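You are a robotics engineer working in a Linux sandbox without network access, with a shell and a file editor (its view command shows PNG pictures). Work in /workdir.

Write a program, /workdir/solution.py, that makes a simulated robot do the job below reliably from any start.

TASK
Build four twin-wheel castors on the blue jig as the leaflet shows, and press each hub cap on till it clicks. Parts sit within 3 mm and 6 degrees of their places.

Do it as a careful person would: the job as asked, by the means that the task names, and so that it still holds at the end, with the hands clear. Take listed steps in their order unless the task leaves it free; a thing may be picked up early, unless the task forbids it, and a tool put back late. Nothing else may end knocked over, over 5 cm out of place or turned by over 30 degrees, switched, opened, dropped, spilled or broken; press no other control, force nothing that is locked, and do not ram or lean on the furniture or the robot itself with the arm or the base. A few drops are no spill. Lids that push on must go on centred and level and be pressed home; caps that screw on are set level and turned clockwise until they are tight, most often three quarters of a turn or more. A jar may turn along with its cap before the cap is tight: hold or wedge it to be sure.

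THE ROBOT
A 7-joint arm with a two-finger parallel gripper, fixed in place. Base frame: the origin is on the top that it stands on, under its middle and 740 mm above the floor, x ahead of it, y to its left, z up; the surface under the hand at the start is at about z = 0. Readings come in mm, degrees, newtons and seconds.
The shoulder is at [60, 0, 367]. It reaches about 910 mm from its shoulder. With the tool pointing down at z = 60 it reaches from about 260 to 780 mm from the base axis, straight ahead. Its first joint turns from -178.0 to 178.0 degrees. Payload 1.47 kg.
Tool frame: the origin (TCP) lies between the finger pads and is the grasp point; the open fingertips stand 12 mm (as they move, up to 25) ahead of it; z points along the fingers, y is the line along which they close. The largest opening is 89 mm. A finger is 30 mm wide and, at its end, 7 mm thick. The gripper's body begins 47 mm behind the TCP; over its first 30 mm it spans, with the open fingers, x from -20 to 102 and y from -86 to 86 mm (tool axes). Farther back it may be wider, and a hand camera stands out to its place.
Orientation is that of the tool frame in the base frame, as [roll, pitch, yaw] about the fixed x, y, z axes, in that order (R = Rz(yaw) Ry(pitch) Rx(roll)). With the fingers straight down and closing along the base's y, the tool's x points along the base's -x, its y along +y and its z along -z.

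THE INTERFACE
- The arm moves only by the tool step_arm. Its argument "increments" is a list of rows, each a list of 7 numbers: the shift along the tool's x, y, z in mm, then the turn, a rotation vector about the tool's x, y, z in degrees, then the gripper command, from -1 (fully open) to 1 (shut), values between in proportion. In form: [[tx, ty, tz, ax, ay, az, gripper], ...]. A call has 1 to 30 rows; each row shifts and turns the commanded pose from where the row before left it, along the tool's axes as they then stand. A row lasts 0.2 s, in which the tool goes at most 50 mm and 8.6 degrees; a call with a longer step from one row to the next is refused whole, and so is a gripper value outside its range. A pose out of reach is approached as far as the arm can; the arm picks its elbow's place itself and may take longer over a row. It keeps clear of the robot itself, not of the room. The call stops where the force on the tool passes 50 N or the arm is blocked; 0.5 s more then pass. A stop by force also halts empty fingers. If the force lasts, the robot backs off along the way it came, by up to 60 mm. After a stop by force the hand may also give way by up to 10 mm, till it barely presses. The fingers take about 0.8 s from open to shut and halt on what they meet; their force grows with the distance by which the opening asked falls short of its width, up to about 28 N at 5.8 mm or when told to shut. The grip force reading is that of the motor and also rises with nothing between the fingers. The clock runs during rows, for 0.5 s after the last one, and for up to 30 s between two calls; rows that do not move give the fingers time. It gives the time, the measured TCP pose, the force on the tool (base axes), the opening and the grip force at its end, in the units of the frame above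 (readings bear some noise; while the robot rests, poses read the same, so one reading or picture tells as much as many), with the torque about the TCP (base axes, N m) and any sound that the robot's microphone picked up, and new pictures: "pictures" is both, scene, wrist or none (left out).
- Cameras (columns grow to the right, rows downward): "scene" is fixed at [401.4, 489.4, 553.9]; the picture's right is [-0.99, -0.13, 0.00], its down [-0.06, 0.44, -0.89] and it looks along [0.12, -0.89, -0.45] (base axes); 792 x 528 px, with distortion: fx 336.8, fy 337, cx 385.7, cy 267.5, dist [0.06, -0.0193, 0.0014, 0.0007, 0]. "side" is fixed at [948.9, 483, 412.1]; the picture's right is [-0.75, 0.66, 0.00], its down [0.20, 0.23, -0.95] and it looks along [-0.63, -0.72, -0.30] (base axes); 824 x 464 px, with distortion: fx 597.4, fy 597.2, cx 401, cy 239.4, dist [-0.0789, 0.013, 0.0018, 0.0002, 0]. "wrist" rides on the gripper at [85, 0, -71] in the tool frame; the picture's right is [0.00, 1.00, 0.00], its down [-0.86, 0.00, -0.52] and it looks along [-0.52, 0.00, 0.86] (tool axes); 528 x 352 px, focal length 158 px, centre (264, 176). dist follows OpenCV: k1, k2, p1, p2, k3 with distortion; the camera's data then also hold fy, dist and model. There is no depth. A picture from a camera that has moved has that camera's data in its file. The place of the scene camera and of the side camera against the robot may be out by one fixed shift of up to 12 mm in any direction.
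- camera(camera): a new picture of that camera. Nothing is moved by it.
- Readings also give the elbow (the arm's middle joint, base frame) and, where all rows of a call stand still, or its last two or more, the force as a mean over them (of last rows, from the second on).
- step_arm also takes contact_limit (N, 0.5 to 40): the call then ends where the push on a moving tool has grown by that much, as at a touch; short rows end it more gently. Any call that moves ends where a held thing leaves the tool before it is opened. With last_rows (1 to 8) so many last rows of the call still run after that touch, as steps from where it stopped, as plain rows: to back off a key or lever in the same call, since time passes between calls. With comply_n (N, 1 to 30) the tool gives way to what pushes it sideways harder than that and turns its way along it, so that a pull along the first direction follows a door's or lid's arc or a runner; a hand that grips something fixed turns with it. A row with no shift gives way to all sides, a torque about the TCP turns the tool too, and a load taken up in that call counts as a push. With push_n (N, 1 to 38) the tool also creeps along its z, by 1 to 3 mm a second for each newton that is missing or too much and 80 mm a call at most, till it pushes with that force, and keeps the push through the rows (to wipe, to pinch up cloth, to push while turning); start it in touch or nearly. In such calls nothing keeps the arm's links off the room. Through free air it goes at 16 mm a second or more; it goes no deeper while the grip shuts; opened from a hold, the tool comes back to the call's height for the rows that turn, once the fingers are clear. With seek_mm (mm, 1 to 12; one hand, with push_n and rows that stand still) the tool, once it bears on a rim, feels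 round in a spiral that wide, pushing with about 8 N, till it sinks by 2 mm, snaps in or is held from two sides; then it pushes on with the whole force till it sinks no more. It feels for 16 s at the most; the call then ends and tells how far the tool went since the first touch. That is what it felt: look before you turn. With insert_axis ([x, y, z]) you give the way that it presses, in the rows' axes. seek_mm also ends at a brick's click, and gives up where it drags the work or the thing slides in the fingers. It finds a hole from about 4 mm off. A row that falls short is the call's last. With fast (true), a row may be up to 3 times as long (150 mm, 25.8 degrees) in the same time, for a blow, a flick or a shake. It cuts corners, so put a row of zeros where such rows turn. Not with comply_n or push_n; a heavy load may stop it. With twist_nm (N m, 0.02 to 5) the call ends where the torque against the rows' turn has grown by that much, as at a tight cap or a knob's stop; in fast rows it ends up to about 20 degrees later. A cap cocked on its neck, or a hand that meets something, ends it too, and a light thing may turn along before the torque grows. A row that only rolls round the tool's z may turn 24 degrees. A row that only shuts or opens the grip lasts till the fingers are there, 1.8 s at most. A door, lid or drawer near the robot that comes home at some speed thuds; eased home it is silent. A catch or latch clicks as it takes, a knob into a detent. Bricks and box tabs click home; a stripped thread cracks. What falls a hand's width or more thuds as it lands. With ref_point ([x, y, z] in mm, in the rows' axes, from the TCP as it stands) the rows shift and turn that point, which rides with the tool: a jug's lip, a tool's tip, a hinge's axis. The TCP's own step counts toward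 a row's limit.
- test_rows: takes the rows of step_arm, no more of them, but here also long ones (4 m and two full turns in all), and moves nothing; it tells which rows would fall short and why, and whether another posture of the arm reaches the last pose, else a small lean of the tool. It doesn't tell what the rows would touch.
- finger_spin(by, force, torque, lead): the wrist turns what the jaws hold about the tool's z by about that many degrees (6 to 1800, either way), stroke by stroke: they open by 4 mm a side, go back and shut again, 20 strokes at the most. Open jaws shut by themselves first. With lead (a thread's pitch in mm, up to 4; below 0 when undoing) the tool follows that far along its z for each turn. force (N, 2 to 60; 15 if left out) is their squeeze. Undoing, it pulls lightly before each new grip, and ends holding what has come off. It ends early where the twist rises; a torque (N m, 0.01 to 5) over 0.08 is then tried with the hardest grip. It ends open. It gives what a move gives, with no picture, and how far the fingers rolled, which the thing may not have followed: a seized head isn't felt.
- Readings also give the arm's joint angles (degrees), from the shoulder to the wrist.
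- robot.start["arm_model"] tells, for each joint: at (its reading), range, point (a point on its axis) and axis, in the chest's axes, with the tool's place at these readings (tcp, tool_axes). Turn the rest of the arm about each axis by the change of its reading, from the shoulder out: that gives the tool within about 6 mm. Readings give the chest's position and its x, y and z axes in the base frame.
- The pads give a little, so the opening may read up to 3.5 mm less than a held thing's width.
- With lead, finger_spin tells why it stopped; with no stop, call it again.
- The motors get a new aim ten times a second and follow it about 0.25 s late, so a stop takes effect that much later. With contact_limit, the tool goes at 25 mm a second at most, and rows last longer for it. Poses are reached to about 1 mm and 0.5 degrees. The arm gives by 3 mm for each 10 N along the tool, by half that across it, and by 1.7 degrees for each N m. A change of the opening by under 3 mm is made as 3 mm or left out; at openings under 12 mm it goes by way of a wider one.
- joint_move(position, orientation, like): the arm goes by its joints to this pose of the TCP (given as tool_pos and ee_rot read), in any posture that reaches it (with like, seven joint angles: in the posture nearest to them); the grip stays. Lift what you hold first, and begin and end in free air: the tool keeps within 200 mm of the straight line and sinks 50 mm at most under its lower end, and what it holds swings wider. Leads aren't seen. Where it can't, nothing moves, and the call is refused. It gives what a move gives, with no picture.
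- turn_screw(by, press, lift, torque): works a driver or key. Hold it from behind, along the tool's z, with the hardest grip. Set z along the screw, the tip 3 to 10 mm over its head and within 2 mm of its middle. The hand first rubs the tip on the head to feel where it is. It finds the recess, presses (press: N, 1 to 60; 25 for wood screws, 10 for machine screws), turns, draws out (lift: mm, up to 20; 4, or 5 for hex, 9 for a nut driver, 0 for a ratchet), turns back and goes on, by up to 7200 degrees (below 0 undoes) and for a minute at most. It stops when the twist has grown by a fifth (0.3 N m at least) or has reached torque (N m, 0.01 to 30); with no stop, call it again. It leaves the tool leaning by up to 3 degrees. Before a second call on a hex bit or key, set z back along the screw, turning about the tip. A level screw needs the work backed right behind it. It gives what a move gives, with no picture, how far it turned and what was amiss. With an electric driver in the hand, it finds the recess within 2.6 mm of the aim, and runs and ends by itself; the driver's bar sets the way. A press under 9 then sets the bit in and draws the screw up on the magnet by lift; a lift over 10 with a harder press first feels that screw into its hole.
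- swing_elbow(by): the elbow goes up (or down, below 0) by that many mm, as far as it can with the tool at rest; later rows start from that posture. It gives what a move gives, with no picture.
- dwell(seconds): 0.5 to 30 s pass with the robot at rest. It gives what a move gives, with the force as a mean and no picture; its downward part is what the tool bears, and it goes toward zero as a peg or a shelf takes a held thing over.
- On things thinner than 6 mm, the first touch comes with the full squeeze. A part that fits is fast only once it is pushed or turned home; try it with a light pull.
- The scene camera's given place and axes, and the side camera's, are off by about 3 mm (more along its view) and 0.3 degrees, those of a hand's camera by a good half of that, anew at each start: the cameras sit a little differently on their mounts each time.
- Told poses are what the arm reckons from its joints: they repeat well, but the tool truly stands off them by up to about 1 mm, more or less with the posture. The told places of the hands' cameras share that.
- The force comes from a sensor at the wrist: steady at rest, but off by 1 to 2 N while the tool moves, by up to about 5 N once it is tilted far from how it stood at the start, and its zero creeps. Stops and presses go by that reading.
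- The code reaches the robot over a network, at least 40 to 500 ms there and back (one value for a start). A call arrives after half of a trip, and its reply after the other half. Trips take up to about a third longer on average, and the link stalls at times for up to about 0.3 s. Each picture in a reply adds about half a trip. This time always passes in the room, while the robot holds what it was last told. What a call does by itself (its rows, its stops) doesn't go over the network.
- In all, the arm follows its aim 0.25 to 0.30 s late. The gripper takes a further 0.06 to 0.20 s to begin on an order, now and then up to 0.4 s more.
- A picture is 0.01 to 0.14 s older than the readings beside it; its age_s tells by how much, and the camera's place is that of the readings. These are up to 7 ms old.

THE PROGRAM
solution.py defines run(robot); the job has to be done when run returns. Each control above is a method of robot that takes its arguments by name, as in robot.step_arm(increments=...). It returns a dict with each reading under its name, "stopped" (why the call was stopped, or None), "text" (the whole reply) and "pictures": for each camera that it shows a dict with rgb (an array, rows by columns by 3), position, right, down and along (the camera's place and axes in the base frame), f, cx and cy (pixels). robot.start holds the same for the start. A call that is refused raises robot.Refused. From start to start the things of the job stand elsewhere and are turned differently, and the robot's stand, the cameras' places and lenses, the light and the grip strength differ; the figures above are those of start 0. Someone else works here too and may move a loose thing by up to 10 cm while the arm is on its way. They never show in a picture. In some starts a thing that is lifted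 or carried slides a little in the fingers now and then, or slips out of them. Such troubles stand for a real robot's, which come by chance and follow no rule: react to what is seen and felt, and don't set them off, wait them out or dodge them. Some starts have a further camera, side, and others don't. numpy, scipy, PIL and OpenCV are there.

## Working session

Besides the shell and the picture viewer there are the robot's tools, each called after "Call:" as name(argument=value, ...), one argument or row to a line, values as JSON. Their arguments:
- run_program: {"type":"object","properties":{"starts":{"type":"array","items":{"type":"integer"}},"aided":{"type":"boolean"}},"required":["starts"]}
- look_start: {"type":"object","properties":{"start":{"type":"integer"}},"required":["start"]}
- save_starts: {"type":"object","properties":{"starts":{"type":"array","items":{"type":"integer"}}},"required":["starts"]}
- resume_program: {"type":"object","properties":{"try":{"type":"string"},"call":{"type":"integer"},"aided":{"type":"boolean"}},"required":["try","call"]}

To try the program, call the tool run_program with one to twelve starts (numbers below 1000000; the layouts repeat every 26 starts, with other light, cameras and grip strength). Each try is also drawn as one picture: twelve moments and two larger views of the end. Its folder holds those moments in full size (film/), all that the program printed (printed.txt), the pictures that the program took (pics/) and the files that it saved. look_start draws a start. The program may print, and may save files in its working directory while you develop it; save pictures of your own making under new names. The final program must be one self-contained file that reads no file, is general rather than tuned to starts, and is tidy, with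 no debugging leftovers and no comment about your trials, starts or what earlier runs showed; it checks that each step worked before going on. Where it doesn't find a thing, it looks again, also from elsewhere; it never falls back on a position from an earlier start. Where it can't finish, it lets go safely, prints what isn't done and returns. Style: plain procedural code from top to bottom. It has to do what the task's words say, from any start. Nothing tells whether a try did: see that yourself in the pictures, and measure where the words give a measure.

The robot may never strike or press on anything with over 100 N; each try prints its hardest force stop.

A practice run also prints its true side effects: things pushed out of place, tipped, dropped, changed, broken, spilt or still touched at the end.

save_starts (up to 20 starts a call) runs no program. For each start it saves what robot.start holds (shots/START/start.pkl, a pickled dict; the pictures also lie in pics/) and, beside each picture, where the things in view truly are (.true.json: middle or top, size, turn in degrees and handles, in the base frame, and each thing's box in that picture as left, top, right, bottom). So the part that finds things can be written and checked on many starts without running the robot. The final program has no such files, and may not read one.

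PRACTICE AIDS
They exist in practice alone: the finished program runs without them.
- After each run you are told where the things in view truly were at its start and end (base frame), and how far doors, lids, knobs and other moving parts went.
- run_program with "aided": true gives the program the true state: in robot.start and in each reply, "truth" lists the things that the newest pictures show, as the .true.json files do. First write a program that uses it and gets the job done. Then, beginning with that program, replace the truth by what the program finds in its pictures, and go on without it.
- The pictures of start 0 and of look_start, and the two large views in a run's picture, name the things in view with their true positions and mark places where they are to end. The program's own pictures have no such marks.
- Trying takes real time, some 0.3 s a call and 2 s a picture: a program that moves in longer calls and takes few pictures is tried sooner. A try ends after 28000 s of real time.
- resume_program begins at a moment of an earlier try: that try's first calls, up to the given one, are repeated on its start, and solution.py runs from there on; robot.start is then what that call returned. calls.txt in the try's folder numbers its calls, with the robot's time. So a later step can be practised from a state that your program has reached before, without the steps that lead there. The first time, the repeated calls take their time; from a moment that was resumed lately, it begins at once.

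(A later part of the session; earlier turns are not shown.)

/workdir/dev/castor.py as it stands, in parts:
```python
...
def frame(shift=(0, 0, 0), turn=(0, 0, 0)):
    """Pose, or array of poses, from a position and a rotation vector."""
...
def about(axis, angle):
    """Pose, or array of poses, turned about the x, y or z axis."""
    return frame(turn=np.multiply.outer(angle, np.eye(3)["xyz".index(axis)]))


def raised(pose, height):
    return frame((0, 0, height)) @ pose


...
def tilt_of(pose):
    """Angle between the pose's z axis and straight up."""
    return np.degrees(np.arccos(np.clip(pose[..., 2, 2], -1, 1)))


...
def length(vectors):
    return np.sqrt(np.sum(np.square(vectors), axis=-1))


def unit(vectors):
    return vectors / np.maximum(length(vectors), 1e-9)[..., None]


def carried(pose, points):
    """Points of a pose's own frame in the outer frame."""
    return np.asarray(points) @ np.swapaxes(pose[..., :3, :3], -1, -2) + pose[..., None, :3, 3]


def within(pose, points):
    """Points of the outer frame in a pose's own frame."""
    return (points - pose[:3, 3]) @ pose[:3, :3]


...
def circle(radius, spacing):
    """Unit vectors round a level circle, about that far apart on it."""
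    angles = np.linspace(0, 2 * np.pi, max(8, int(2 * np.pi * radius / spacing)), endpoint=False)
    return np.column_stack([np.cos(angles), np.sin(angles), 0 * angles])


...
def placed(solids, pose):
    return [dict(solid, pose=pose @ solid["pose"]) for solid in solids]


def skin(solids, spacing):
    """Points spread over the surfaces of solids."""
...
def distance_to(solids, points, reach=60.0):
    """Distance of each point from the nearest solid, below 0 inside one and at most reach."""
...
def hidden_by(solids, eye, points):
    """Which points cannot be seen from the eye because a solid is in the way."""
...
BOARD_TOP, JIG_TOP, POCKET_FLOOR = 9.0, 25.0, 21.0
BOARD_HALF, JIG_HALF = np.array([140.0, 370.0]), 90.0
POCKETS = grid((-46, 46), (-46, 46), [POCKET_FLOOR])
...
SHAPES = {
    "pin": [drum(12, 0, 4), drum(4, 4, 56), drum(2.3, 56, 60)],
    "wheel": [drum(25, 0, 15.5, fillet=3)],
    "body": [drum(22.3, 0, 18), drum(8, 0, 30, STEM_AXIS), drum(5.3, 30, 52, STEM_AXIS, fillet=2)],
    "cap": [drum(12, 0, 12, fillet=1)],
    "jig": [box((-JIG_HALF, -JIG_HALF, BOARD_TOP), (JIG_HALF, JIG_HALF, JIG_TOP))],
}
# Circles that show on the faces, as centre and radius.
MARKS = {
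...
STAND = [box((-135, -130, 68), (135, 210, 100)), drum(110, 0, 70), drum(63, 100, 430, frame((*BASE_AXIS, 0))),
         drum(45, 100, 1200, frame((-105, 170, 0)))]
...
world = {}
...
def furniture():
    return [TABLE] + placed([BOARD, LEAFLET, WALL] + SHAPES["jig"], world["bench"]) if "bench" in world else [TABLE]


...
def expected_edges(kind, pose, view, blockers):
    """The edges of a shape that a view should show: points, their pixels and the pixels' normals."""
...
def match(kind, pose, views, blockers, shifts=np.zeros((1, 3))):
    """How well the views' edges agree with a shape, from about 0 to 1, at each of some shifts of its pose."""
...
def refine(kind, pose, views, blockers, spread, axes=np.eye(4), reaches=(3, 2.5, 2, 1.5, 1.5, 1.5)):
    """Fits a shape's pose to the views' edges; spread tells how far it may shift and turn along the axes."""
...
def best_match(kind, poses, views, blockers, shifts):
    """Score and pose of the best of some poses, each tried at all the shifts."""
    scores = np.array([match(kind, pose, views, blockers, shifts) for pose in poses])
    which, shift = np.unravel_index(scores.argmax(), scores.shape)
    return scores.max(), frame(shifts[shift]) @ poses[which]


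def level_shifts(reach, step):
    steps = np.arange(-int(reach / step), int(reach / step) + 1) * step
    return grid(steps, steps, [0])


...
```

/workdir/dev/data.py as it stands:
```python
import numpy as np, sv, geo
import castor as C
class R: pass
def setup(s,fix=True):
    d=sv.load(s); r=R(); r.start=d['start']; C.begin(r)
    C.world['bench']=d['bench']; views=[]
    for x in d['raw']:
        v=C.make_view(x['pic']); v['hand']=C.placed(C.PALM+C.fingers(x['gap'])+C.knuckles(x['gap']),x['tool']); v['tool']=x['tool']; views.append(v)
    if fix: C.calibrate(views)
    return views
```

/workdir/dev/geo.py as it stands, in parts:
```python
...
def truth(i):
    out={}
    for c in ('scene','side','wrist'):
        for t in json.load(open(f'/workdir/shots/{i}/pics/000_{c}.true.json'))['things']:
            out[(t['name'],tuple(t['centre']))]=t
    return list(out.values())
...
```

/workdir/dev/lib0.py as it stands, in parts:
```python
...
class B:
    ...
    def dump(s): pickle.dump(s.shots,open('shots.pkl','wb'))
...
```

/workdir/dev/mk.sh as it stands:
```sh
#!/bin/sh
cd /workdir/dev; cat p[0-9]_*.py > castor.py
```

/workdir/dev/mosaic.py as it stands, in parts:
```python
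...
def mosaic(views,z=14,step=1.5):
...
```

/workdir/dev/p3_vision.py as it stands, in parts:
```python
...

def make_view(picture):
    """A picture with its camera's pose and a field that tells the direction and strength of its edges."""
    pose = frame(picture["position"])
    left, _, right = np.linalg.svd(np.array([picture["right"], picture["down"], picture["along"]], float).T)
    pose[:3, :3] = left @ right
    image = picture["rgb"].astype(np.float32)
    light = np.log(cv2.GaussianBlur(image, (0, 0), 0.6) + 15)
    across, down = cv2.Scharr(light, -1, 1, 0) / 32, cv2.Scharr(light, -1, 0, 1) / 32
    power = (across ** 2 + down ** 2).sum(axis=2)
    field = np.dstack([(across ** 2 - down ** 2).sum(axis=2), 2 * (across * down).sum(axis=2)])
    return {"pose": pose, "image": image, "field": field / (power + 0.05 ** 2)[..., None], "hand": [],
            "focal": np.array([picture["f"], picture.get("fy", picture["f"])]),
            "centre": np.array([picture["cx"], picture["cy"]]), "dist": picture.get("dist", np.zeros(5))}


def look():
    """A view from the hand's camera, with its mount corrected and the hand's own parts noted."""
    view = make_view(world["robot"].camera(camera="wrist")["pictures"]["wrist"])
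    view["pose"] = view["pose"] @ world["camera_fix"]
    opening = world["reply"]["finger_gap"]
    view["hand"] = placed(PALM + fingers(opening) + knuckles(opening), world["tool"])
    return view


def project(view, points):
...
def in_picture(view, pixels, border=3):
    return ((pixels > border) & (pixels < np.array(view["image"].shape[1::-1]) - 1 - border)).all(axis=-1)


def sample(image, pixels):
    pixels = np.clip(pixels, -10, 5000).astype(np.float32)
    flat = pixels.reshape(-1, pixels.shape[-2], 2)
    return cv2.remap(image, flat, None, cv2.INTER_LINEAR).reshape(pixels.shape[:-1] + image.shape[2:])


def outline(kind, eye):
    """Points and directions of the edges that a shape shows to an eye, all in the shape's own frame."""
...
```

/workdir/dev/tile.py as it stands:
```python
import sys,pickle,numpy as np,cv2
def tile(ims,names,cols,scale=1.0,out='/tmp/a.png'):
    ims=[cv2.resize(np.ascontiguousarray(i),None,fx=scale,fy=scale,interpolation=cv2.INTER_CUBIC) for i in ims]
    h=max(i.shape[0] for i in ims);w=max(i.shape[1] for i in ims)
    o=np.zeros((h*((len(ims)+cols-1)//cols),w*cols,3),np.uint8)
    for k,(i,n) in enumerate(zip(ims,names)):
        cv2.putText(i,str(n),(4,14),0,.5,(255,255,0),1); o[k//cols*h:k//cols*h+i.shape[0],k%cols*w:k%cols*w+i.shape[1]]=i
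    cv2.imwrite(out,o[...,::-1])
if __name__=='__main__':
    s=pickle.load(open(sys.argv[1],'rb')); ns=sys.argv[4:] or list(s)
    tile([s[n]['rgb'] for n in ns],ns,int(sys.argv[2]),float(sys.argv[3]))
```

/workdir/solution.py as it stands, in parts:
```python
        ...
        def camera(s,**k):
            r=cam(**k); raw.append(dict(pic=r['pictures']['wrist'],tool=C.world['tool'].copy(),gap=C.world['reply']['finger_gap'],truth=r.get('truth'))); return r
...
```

View /tmp/a.png

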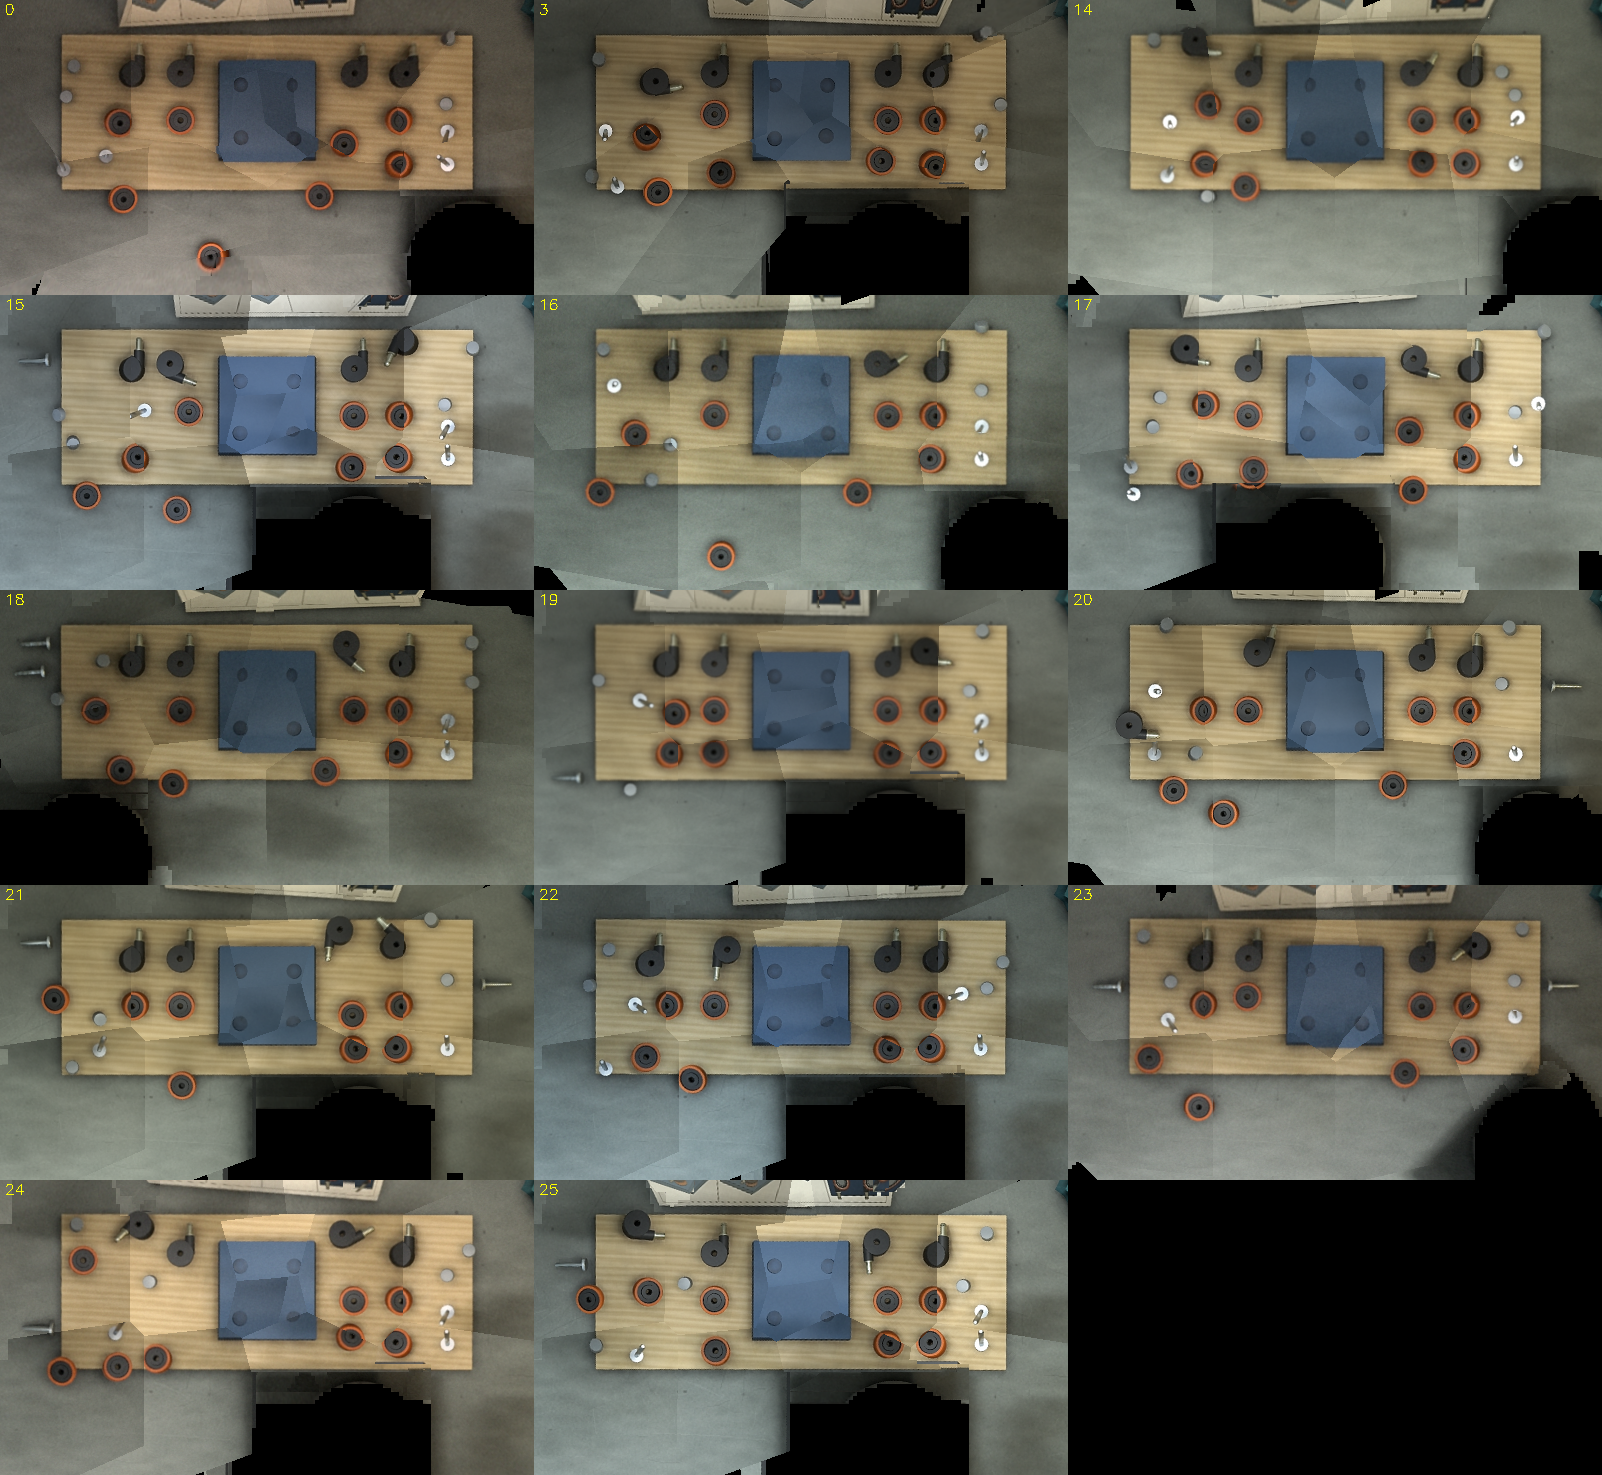

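```bash
cd /workdir/dev; cat > p4_parts.py <<'EOF'


# ---------------------------------------------------------------- finding the parts

def floor_at(points):
    """Height of the table, the board or the jig under points."""
    offset = np.abs(within(world["bench"], points)[..., :2])
    return np.select([(offset < JIG_HALF).all(axis=-1), (offset < BOARD_HALF).all(axis=-1)], [JIG_TOP, BOARD_TOP], 0.0)


def settled(kind, pose):
    """The pose let down until the part touches what is under it."""
    points = carried(pose, skin(SHAPES[kind], 3))
    return raised(pose, np.max(floor_at(points) - points[:, 2]))


def middle_of(kind, pose):
    return carried(pose, MIDDLES[kind])[..., 0, :]


def solids_of(parts):
    return [solid for part in parts for solid in placed(SHAPES[part["kind"]], part["pose"])]


def blockers_round(spot, but=None):
    """What may hide a spot from the camera."""
    near = [part for part in world["loose"] + sum(world["stacks"], [])
            if part is not but and length(part["pose"][:3, 3] - spot) < 130]
    return STAND + furniture()[1:] + solids_of(near)


def sharpness(view, points):
    """How finely a view shows level things at points; 0 where it does not show them."""
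    flat = points.reshape(-1, 3)
    eye = view["pose"][:3, 3]
    seen = in_picture(view, project(view, flat), 8) & ~hidden_by(view["hand"] + STAND + furniture()[2:3], eye, flat)
    return (seen * 200 ** 2 * unit(eye - flat)[:, 2] ** 2 / length(eye - flat) ** 2).reshape(points.shape[:-1])


def best_views(views, spot, count=4):
    merits = np.array([sharpness(view, spot + 12 * circle(1, 1)).mean() for view in views])
    return [views[index] for index in np.argsort(-merits)[:count] if merits[index] > max(0.08, 0.25 * merits.max())]


def edge_map(views):
    """Spots on a level grid over the bench and the edge field that the views agree on there."""
    step = 1.5
    across, along = np.meshgrid(np.arange(-440, 260, step), np.arange(-570, 570, step))
    spots = carried(world["bench"], np.dstack([across, along, np.full_like(along, 14)]))
    total, weights = 0, 0.01
    for view in views:
        weight = cv2.erode(sharpness(view, spots[::4, ::4]), np.ones((3, 3)))
        weight = cv2.resize(weight, along.shape[::-1])[..., None]
        light = np.log(cv2.GaussianBlur(sample(view["image"], project(view, spots)), (0, 0), 0.7) + 15)
        total, weights = total + weight ** 2 * edge_field(light), weights + weight ** 2
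    return spots, (total / weights).astype(np.float32), step


def likely_spots(views):
    """Places where the views show something round or a short rod, the likeliest first, for each outline."""
    spots, field, step = edge_map(views)
    x, y = np.meshgrid(*[np.arange(-22, 23) * step] * 2)
    radius, angle = np.hypot(x, y), np.arctan2(y, x)

    def response(mask, direction):
        kernels = (mask * np.cos(2 * direction), mask * np.sin(2 * direction))
        return sum(cv2.filter2D(field[..., index], -1, kernels[index] / mask.sum()) for index in (0, 1))

    def rod(turn, side):
        along, across = x * np.cos(turn) + y * np.sin(turn), y * np.cos(turn) - x * np.sin(turn)
        return response((np.abs(along) < 20) & (np.abs(across - side) < 2.5), turn + np.pi / 2)

    rods = [np.minimum(rod(turn, -4), rod(turn, 4)) - np.maximum(rod(turn, -14), rod(turn, 14))
            for turn in np.radians(np.arange(0, 180, 15))]
    found = {}
    for name, score in (("small", response((radius > 8) & (radius < 14), angle)),
                        ("large", response((radius > 19) & (radius < 27), angle)), ("rod", np.max(rods, axis=0))):
        peaks = (score == cv2.dilate(score, np.ones((21, 21)))) & (score > 0.12)
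        order = np.argsort(-score[peaks])
        found[name] = np.column_stack([spots[peaks], score[peaks]])[order]
    return found
EOF
python - <<'EOF'
s=open('/workdir/dev/p3_vision.py').read()
old=s[s.index('def make_view'):s.index('def look()')]
new='''def edge_field(light):
    """Twice the direction of each pixel's edge, as a vector that is about 1 long where the edge is clear."""
    across, down = cv2.Scharr(light, -1, 1, 0) / 32, cv2.Scharr(light, -1, 0, 1) / 32
    field = np.dstack([(across ** 2 - down ** 2).sum(axis=2), 2 * (across * down).sum(axis=2)])
    return field / ((across ** 2 + down ** 2).sum(axis=2) + 0.05 ** 2)[..., None]


def make_view(picture):
    """A picture with its camera's pose and its edge field."""
    pose = frame(picture["position"])
    left, _, right = np.linalg.svd(np.array([picture["right"], picture["down"], picture["along"]], float).T)
    pose[:3, :3] = left @ right
    image = picture["rgb"].astype(np.float32)
    return {"pose": pose, "image": image, "field": edge_field(np.log(cv2.GaussianBlur(image, (0, 0), 0.6) + 15)),
            "focal": np.array([picture["f"], picture.get("fy", picture["f"])]), "hand": [],
            "centre": np.array([picture["cx"], picture["cy"]]), "dist": picture.get("dist", np.zeros(5))}


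'''
open('/workdir/dev/p3_vision.py','w').write(s.replace(old,new))
s=open('/workdir/dev/p1_geometry.py').read()
s=s.replace('# Circles that show','MIDDLES = {"pin": (0, 0, 30), "wheel": (0, 0, 7.75), "body": (0, 0, 9), "cap": (0, 0, 6)}\n# Circles that show')
open('/workdir/dev/p1_geometry.py','w').write(s)
EOF
./mk.sh; cat > t_spots.py <<'EOF'
from castor import *
import data, tile, sys, time, mosaic
ims=[]; ss=list(map(int,sys.argv[1:]))
for s in ss:
    views=data.setup(s); t=time.time(); f=likely_spots(views); print(s,round(time.time()-t,1),{k:len(v) for k,v in f.items()})
    im=np.ascontiguousarray(mosaic.mosaic(views,step=1.25))
    for k,c,r in (('small',(0,255,0),10),('large',(255,0,255),20),('rod',(0,255,255),4)):
        for p in f[k]:
            u,v,_=within(world['bench'],p[:3]); q=(int((480-v)/1.25),int((200-u)/1.25))
            cv2.circle(im,q,r,c,1); cv2.putText(im,'%d'%(p[3]*100),(q[0]+r,q[1]+(r-8)),0,.35,c,1)
    ims.append(im)
tile.tile(ims,ss,2)
EOF
python t_spots.py 10 8 0 19
```

```text
10 2.6 {'small': 123, 'large': 87, 'rod': 118}
8 2.3 {'small': 115, 'large': 87, 'rod': 132}
0 2.2 {'small': 130, 'large': 98, 'rod': 132}
19 2.2 {'small': 129, 'large': 104, 'rod': 133}
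```

View /tmp/a.png

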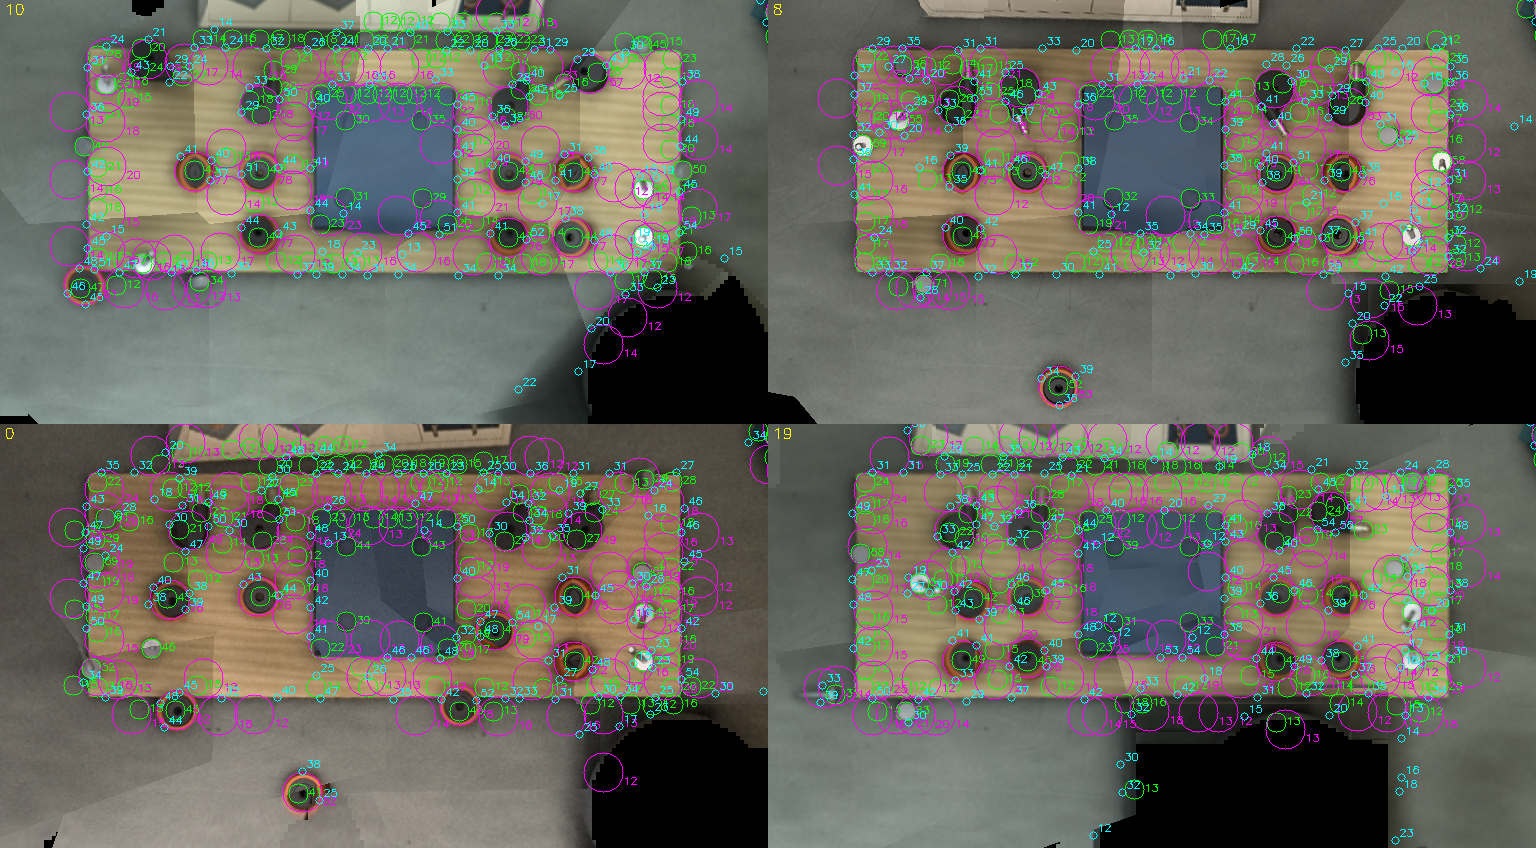

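```bash
cd /workdir/dev; python - <<'EOF'
s=open('p4_parts.py').read()
s=s[:s.index('def likely_spots')]+'''def likely_spots(views):
    """For small discs, large discs and short rods: where the views seem to show one, the likeliest first."""
    spots, field, step = edge_map(views)
    x, y = np.meshgrid(*[np.arange(-40, 41) * step] * 2)
    radius, angle = np.hypot(x, y), np.arctan2(y, x)

    def response(mask, direction):
        kernels = (mask * np.cos(2 * direction), mask * np.sin(2 * direction))
        return sum(cv2.filter2D(field[..., index], -1, kernels[index] / mask.sum()) for index in (0, 1))

    def disc(inner, outer):
        sectors = [response((radius > inner) & (radius < outer) & (np.cos(2 * (angle - turn)) > 0.5), angle)
                   for turn in np.radians([0, 45, 90, 135])]
        return (np.min(sectors, axis=0) + np.mean(sectors, axis=0)) / 2

    def rod(turn):
        along, across = x * np.cos(turn) + y * np.sin(turn), y * np.cos(turn) - x * np.sin(turn)
        middle, *ends = (response((np.abs(along - shift) < half) & (np.abs(across) < 7), turn + np.pi / 2)
                         for shift, half in ((0, 24), (-49, 10), (49, 10)))
        return middle - np.maximum(np.max(ends, axis=0), 0)

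    found = {}
    rods = np.max([rod(turn) for turn in np.radians(np.arange(0, 180, 15))], axis=0)
    for name, score, least in (("small", disc(8, 14), 0.13), ("large", disc(19, 27), 0.2), ("rod", rods, 0.15)):
        peaks = (score == cv2.dilate(score, np.ones((21, 21)))) & (score > least)
        found[name] = np.column_stack([spots[peaks], score[peaks]])[np.argsort(-score[peaks])]
    return found
'''
open('p4_parts.py','w').write(s)
EOF
./mk.sh; python t_spots.py 10 8 0 19
```

```text
10 2.4 {'small': 55, 'large': 14, 'rod': 118}
8 2.3 {'small': 51, 'large': 16, 'rod': 116}
0 2.3 {'small': 61, 'large': 16, 'rod': 123}
19 2.2 {'small': 68, 'large': 16, 'rod': 132}
```

View /tmp/a.png

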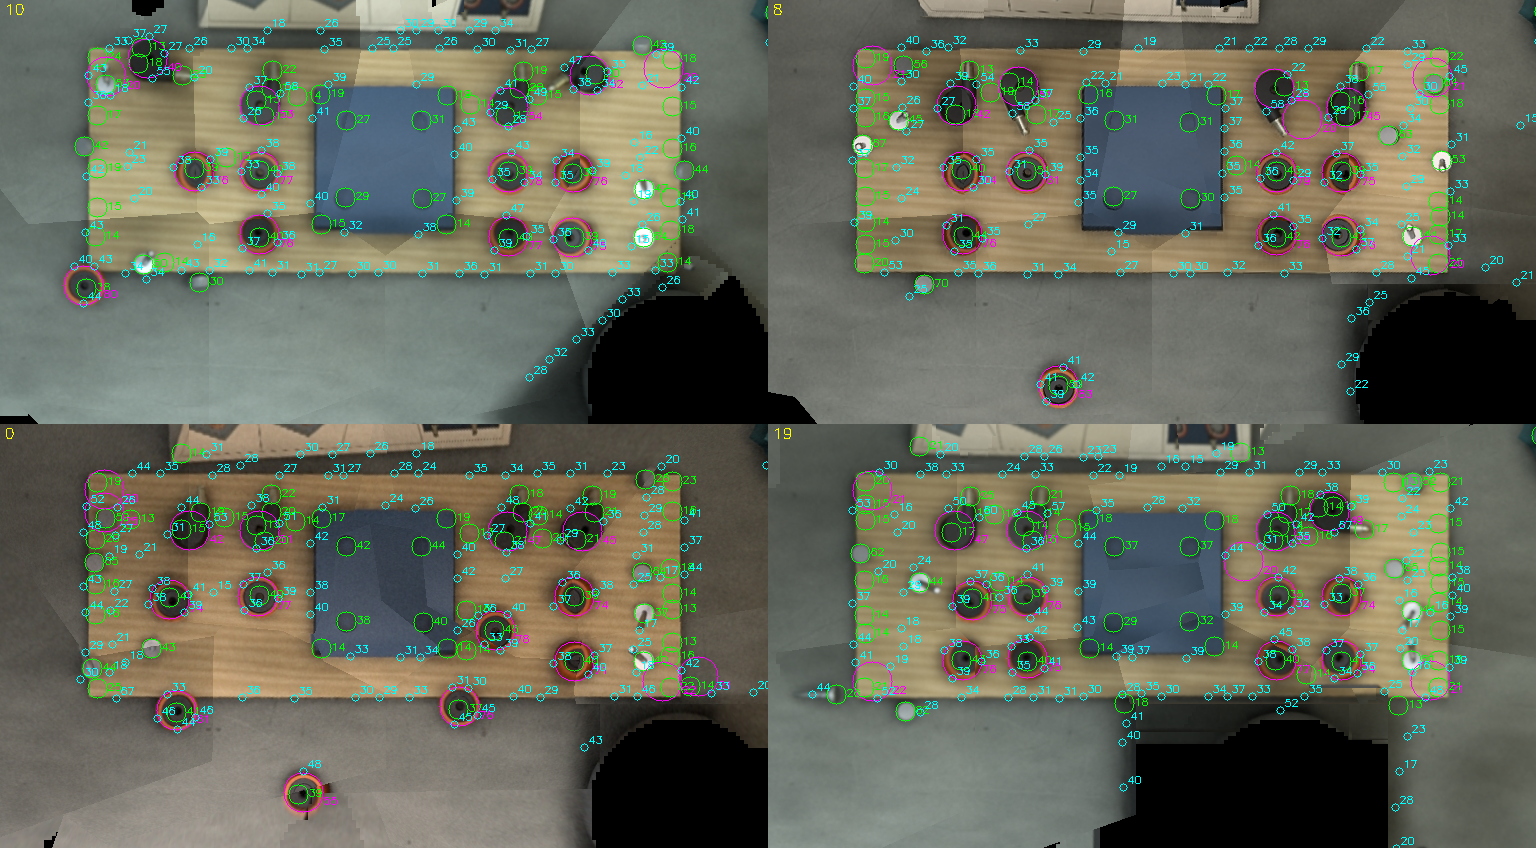

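```bash
cd /workdir/dev; python - <<'EOF'
s=open('p4_parts.py').read()
old=s[s.index("        middle, *ends"):s.index("    found = {}")]
new='''        middle, *ends = (response((np.abs(along - shift) < half) & (np.abs(across) < wide), turn + np.pi / 2)
                         for shift, half, wide in ((0, 24, 7), (-51, 9, 24), (51, 9, 24)))
        return middle - 3 * np.maximum(np.max(ends, axis=0), 0)

'''
open('p4_parts.py','w').write(s.replace(old,new))
EOF
./mk.sh; cat > t_rod.py <<'EOF'
from castor import *
import data, geo
for s in (2,4,5,12,15,18,19,20,21,23,24,25):
    views=data.setup(s); f=likely_spots(views); T=geo.truth(s)
    others=np.array([t['centre'][:2] for t in T if t['name']!='axle pin' or t['centre'][2]>20])
    for t in T:
        if t['name']=='axle pin' and t['centre'][2]<20:
            o=[]
            for k,r in (('rod',18),('small',40)):
                c=f[k]; c=c[length(c[:,None,:2]-others).min(1)>40]
                d=length(c[:,:2]-t['centre'][:2]); i=np.flatnonzero(d<r)
                o.append((k,len(c),[(int(j),round(c[j,3],2).item(),int(d[j])) for j in i]))
            print(s,o)
EOF
python t_rod.py
```

```text
2 [('rod', 45, [(0, 0.66, 2)]), ('small', 31, [])]
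4 [('rod', 68, [(1, 0.66, 4)]), ('small', 35, [(21, 0.17, 36), (25, 0.16, 17)])]
5 [('rod', 73, [(6, 0.56, 4)]), ('small', 38, [(36, 0.13, 38)])]
12 [('rod', 49, [(1, 0.66, 1)]), ('small', 32, [])]
15 [('rod', 53, [(2, 0.54, 4)]), ('small', 34, [])]
18 [('rod', 59, [(0, 0.56, 3)]), ('small', 34, [(26, 0.16, 17)])]
18 [('rod', 59, [(1, 0.54, 5)]), ('small', 34, [])]
19 [('rod', 60, [(4, 0.44, 1)]), ('small', 40, [(8, 0.27, 30)])]
20 [('rod', 52, [(0, 0.65, 3)]), ('small', 36, [])]
21 [('rod', 53, [(4, 0.62, 5)]), ('small', 38, [])]
21 [('rod', 53, [(2, 0.64, 3)]), ('small', 38, [(27, 0.15, 33)])]
23 [('rod', 47, [(4, 0.55, 3)]), ('small', 37, [(34, 0.14, 18)])]
23 [('rod', 47, [(1, 0.6, 5)]), ('small', 37, [])]
24 [('rod', 54, [(2, 0.54, 3)]), ('small', 29, [])]
25 [('rod', 59, [(1, 0.61, 5)]), ('small', 35, [(18, 0.17, 15)])]
```

```bash
cd /workdir/dev; python - <<'EOF'
s=open('p4_parts.py').read()
s=s.replace("found[name] = np.column_stack([spots[peaks], score[peaks]])[np.argsort(-score[peaks])]","found[name] = spots[peaks][np.argsort(-score[peaks])]")
s+='''

def resting_poses(kind, spot, lying):
    """Groups of poses in which a part may rest with its middle over a spot."""
    yaws = about("z", np.arange(0, 360, 15))
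    if lying:
        groups = [yaws @ about("y", PIN_LYING if kind == "pin" else 90)]
    else:
        groups = [yaws if kind == "body" else yaws[:1]]
        ring = circle(SHAPES[kind][0]["half"][0] + 2, 3)
        downhill = -floor_at(spot + ring * (SHAPES[kind][0]["half"][0] + 2)) @ ring
        if length(downhill) > 1 and kind != "pin":
            tilts = frame(turn=np.outer((14, 22) if kind != "cap" else (20, 32, 44), np.cross((0, 0, 1), unit(downhill))))
            groups.append(np.concatenate([tilt @ groups[0] for tilt in tilts]))
    return [np.array([settled(kind, frame(spot) @ turn @ frame(np.negative(MIDDLES[kind]))) for turn in group])
            for group in groups]


def refit(kind, pose, views, blockers):
    """Score and pose of a resting part, fitted closely: a flat one stays flat on its floor."""
    flat = tilt_of(pose) < 0.5
    spread = (4, 4, 0, 0, 0, 10) if flat else (4, 4, 1, 1, 1, 10) if tilt_of(pose) > 80 else (4, 4, 2, 8, 8, 10)
    pose = refine(kind, pose, views, blockers, spread)
    return match(kind, pose, views, blockers)[0], pose


def part_at(spot, kinds, views, lying=False):
    """The kind and pose of part that best explains what the views show at a spot."""
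    views, blockers = best_views(views, spot), blockers_round(spot)
    fits = []
    for kind in kinds:
        for index, poses in enumerate(resting_poses(kind, spot, lying)):
            _, pose = best_match(kind, poses, views, blockers, level_shifts(8, 2))
            score, pose = refit(kind, pose, views, blockers)
            fits.append({"kind": kind, "pose": pose, "score": score - 0.03 * index, "views": views})
    return max(fits, key=lambda fit: fit["score"])


def is_free(spot, margin):
    parts = world["loose"] + sum(world["stacks"], [])
    pockets = carried(world["bench"], POCKETS)
    return (distance_to(solids_of(parts) + STAND + furniture()[2:3], spot[None])[0] > margin
            and length((pockets - spot)[:, :2]).min() > 12)


def lacking(kind):
    known = world["loose"] + sum(world["stacks"], []) + [world["held"]] * (world["held"] is not None)
    return 4 * STEPS.count(kind) - sum(part["kind"] == kind for part in known)


def find_parts(views):
    """Adds those of the lacking parts that the views show to the loose parts."""
    spots = likely_spots(views)
    for outline_name, kinds, lying in (("large", ("wheel", "body"), False), ("small", ("cap", "pin"), False),
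                                       ("rod", ("pin",), True)):
        if not any(lacking(kind) for kind in kinds):
            continue
        free = [spot for spot in spots[outline_name] if is_free(spot, 5)][:16]
        fits = [part_at(spot, kinds, views, lying) for spot in free]
        for fit in sorted(fits, key=lambda fit: -fit["score"]):
            if fit["score"] > 0.45 and lacking(fit["kind"]) and is_free(middle_of(fit["kind"], fit["pose"]), 5):
                world["loose"].append(fit)
            else:
                world.setdefault("rejected", []).append(fit)
'''
open('p4_parts.py','w').write(s)
s=open('p1_geometry.py').read()
s=s.replace('MIDDLES =','STEPS = ["pin", "wheel", "body", "wheel", "cap"]\nPIN_LYING = 99.0\nMIDDLES =')
open('p1_geometry.py','w').write(s)
EOF
./mk.sh; cat > t_find.py <<'EOF'
from castor import *
import data, geo, sys, time, pickle
from multiprocessing import Pool
cv2.setNumThreads(1)
N={'axle pin':'pin','orange wheel':'wheel','castor body':'body'}
def one(s):
    views=data.setup(s); t=time.time(); find_parts(views); T=geo.truth(s)
    o=f'{s:2d} {time.time()-t:4.1f}s '
    for k in ('wheel','body','pin','cap'):
        P=[p for p in world['loose'] if p['kind']==k]; tt=np.array([t['centre'] for t in T if N.get(t['name'])==k])
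        e=[length(tt-(carried(p['pose'],(15,0,9))[0] if k=='body' else middle_of(k,p['pose']))).min() for p in P] if len(tt) else [0]
        rej=[p['score'] for p in world.get('rejected',[]) if p['kind']==k and is_free(middle_of(k,p['pose']),5)]
        o+=f"| {k} {len(P)} min {min([p['score'] for p in P]+[1]):.2f} rej {max(rej+[0]):.2f} e {max(e+[0]):.1f} "+''.join(f"t{tilt_of(p['pose']):.0f} " for p in P if tilt_of(p['pose'])>1)
    pickle.dump([(p['kind'],p['pose'],p['score']) for p in world['loose']],open(f'/tmp/found{s}.pkl','wb'))
    return o
if __name__=='__main__':
    with Pool(2) as p:
        for o in p.imap(one,list(map(int,sys.argv[1:])) or range(26)): print(o,flush=True)
EOF
OMP_NUM_THREADS=1 OPENBLAS_NUM_THREADS=1 python t_find.py
```

```text
 0 10.7s | wheel 8 min 0.74 rej 0.15 e 2.3 t11 t15 | body 4 min 0.70 rej 0.28 e 2.1 | pin 3 min 0.60 rej 0.31 e 0.9 | cap 4 min 0.64 rej 0.57 e 0.0 
 1 10.8s | wheel 8 min 0.75 rej 0.00 e 1.2 | body 4 min 0.67 rej 0.22 e 3.6 | pin 3 min 0.58 rej 0.24 e 1.3 | cap 4 min 0.57 rej 0.49 e 0.0 
 2 10.7s | wheel 8 min 0.74 rej 0.00 e 2.2 t18 t13 | body 4 min 0.65 rej 0.29 e 3.1 | pin 3 min 0.49 rej 0.43 e 1.1 | cap 3 min 0.70 rej 0.42 e 0.0 
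 3  7.9s | wheel 8 min 0.76 rej 0.00 e 1.8 t16 | body 4 min 0.65 rej 0.31 e 1.1 | pin 4 min 0.51 rej 0.00 e 1.3 | cap 3 min 0.63 rej 0.32 e 0.0 t35 
 4  9.6s | wheel 8 min 0.71 rej 0.00 e 2.7 | body 4 min 0.58 rej 0.23 e 32.1 | pin 1 min 0.48 rej 0.39 e 0.5 | cap 4 min 0.65 rej 0.62 e 0.0 t5 
 5 11.0s | wheel 8 min 0.76 rej 0.00 e 1.3 t14 | body 4 min 0.67 rej 0.26 e 1.3 | pin 4 min 0.47 rej 0.33 e 1.7 t100 | cap 4 min 0.68 rej 0.28 e 0.0 
 6  7.9s | wheel 8 min 0.67 rej 0.00 e 1.9 t16 | body 4 min 0.67 rej 0.18 e 4.3 | pin 4 min 0.55 rej 0.16 e 1.7 | cap 4 min 0.58 rej 0.29 e 0.0 t44 
 7  7.8s | wheel 8 min 0.74 rej 0.00 e 2.3 | body 4 min 0.59 rej 0.25 e 32.5 | pin 4 min 0.49 rej 0.00 e 1.6 | cap 4 min 0.63 rej 0.31 e 0.0 t5 
 8  7.8s | wheel 8 min 0.76 rej 0.00 e 2.3 | body 4 min 0.61 rej 0.28 e 27.9 | pin 4 min 0.54 rej 0.00 e 2.3 | cap 4 min 0.66 rej 0.22 e 0.0 
 9 10.5s | wheel 8 min 0.76 rej 0.00 e 2.5 t11 | body 4 min 0.68 rej 0.22 e 17.1 | pin 3 min 0.58 rej 0.28 e 1.9 | cap 4 min 0.66 rej 0.63 e 0.0 
10  9.7s | wheel 8 min 0.73 rej 0.00 e 4.1 | body 4 min 0.67 rej 0.21 e 2.0 | pin 3 min 0.56 rej 0.28 e 0.7 | cap 2 min 0.50 rej 0.43 e 0.0 
11  9.1s | wheel 8 min 0.75 rej 0.00 e 2.8 t15 | body 4 min 0.70 rej 0.24 e 2.9 | pin 4 min 0.56 rej 0.18 e 1.8 | cap 4 min 0.66 rej 0.24 e 0.0 
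12  9.5s | wheel 8 min 0.75 rej 0.00 e 3.8 | body 4 min 0.71 rej 0.25 e 2.9 | pin 3 min 0.51 rej 0.42 e 1.2 | cap 4 min 0.53 rej 0.33 e 0.0 t24 
13  8.5s | wheel 8 min 0.73 rej 0.00 e 2.3 t12 t20 | body 4 min 0.63 rej 0.24 e 1.8 | pin 4 min 0.55 rej 0.00 e 1.2 | cap 4 min 0.64 rej 0.27 e 0.0 
14  9.7s | wheel 8 min 0.75 rej 0.00 e 1.3 | body 4 min 0.54 rej 0.27 e 28.2 | pin 4 min 0.49 rej 0.00 e 1.2 | cap 4 min 0.61 rej 0.26 e 0.0 
15 11.5s | wheel 8 min 0.76 rej 0.00 e 4.9 | body 4 min 0.59 rej 0.24 e 15.4 t2 | pin 3 min 0.54 rej 0.42 e 1.1 | cap 4 min 0.49 rej 0.33 e 0.0 t45 
16  8.9s | wheel 8 min 0.74 rej 0.00 e 3.2 t14 t12 | body 4 min 0.71 rej 0.31 e 2.0 | pin 4 min 0.54 rej 0.00 e 2.1 | cap 3 min 0.66 rej 0.34 e 0.0 
17  9.2s | wheel 8 min 0.76 rej 0.00 e 2.2 t14 | body 4 min 0.69 rej 0.20 e 2.8 | pin 4 min 0.46 rej 0.18 e 2.9 | cap 4 min 0.46 rej 0.32 e 0.0 t27 
18 11.0s | wheel 8 min 0.71 rej 0.00 e 2.0 t17 | body 4 min 0.67 rej 0.24 e 2.8 | pin 2 min 0.52 rej 0.45 e 2.3 | cap 4 min 0.59 rej 0.31 e 0.0 t36 
19 10.2s | wheel 8 min 0.75 rej 0.00 e 1.2 | body 4 min 0.69 rej 0.23 e 1.4 | pin 3 min 0.56 rej 0.45 e 1.2 | cap 4 min 0.58 rej 0.31 e 0.0 
20 10.8s | wheel 8 min 0.73 rej 0.00 e 2.7 t15 t11 | body 4 min 0.61 rej 0.27 e 2.1 | pin 3 min 0.46 rej 0.41 e 0.8 | cap 4 min 0.67 rej 0.29 e 0.0 
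21 12.1s | wheel 8 min 0.76 rej 0.00 e 3.3 t11 | body 4 min 0.63 rej 0.24 e 31.0 | pin 3 min 0.52 rej 0.39 e 1.8 t99 | cap 4 min 0.64 rej 0.33 e 0.0 
22  7.6s | wheel 8 min 0.74 rej 0.00 e 2.4 t17 | body 4 min 0.68 rej 0.19 e 2.8 | pin 4 min 0.57 rej 0.16 e 1.7 | cap 4 min 0.60 rej 0.31 e 0.0 t24 
23 10.3s | wheel 8 min 0.73 rej 0.00 e 2.2 | body 4 min 0.68 rej 0.00 e 1.7 | pin 3 min 0.48 rej 0.42 e 189.5 t99 | cap 4 min 0.63 rej 0.30 e 0.0 
24 10.5s | wheel 8 min 0.74 rej 0.00 e 1.9 | body 4 min 0.68 rej 0.26 e 2.2 | pin 3 min 0.49 rej 0.38 e 1.2 | cap 4 min 0.65 rej 0.30 e 0.0 
25 10.0s | wheel 8 min 0.74 rej 0.00 e 2.3 t14 | body 4 min 0.64 rej 0.25 e 3.5 | pin 3 min 0.57 rej 0.44 e 0.9 | cap 4 min 0.67 rej 0.33 e 0.0 
```

```bash
cd /workdir/dev; cat > show.py <<'EOF'
from castor import *
import tile
def crop(view,spot,items=(),half=45,size=200,blockers=[],draw=True):
    c=project(view,np.asarray(spot,float)[None])[0]; d=within(view['pose'],np.asarray(spot,float)[None])[0,2]
    r=half*view['focal'][0]/d; k=size/(2*r)
    M=np.array([[k,0,size/2-k*c[0]],[0,k,size/2-k*c[1]]])
    im=cv2.warpAffine(view['image'],M,(size,size),flags=cv2.INTER_CUBIC).clip(0,255).astype(np.uint8)
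    if draw:
        for kind,pose in items:
            _,px,_=expected_edges(kind,pose,view,blockers)
            for q in (px-c)*k+size/2: cv2.circle(im,(int(round(q[0])),int(round(q[1]))),0 if size<260 else 1,(0,255,0),-1)
    return im
EOF
cat > t_c.py <<'EOF'
from show import *
import data,geo
ims=[];ns=[]
for s,spot in ((4,(322,582,8)),(18,(386,88,8)),(4,(167,538,20)),(0,(736,-174,20)),(4,(375,17,18)),(8,(528,-352,18))):
    views=data.setup(s); spot=np.array(spot,float)
    f=part_at(spot,('pin',),views,spot[2]==8) if spot[2]!=18 else None
    if f is None:
        c=likely_spots(views)['large']; c=c[length(c-spot).argmin()]; f=part_at(c,('body',),views)
    for v in best_views(views,spot,4):
        for d in (0,1): ims.append(crop(v,spot,[(f['kind'],f['pose'])],draw=d)); ns.append(f"{s} {match(f['kind'],f['pose'],[v],[])[0]:.2f}")
    while len(ims)%8: ims.append(np.zeros((200,200,3),np.uint8)); ns.append('')
tile.tile(ims,ns,8)
EOF
python t_c.py
```

```text
(no output)
```

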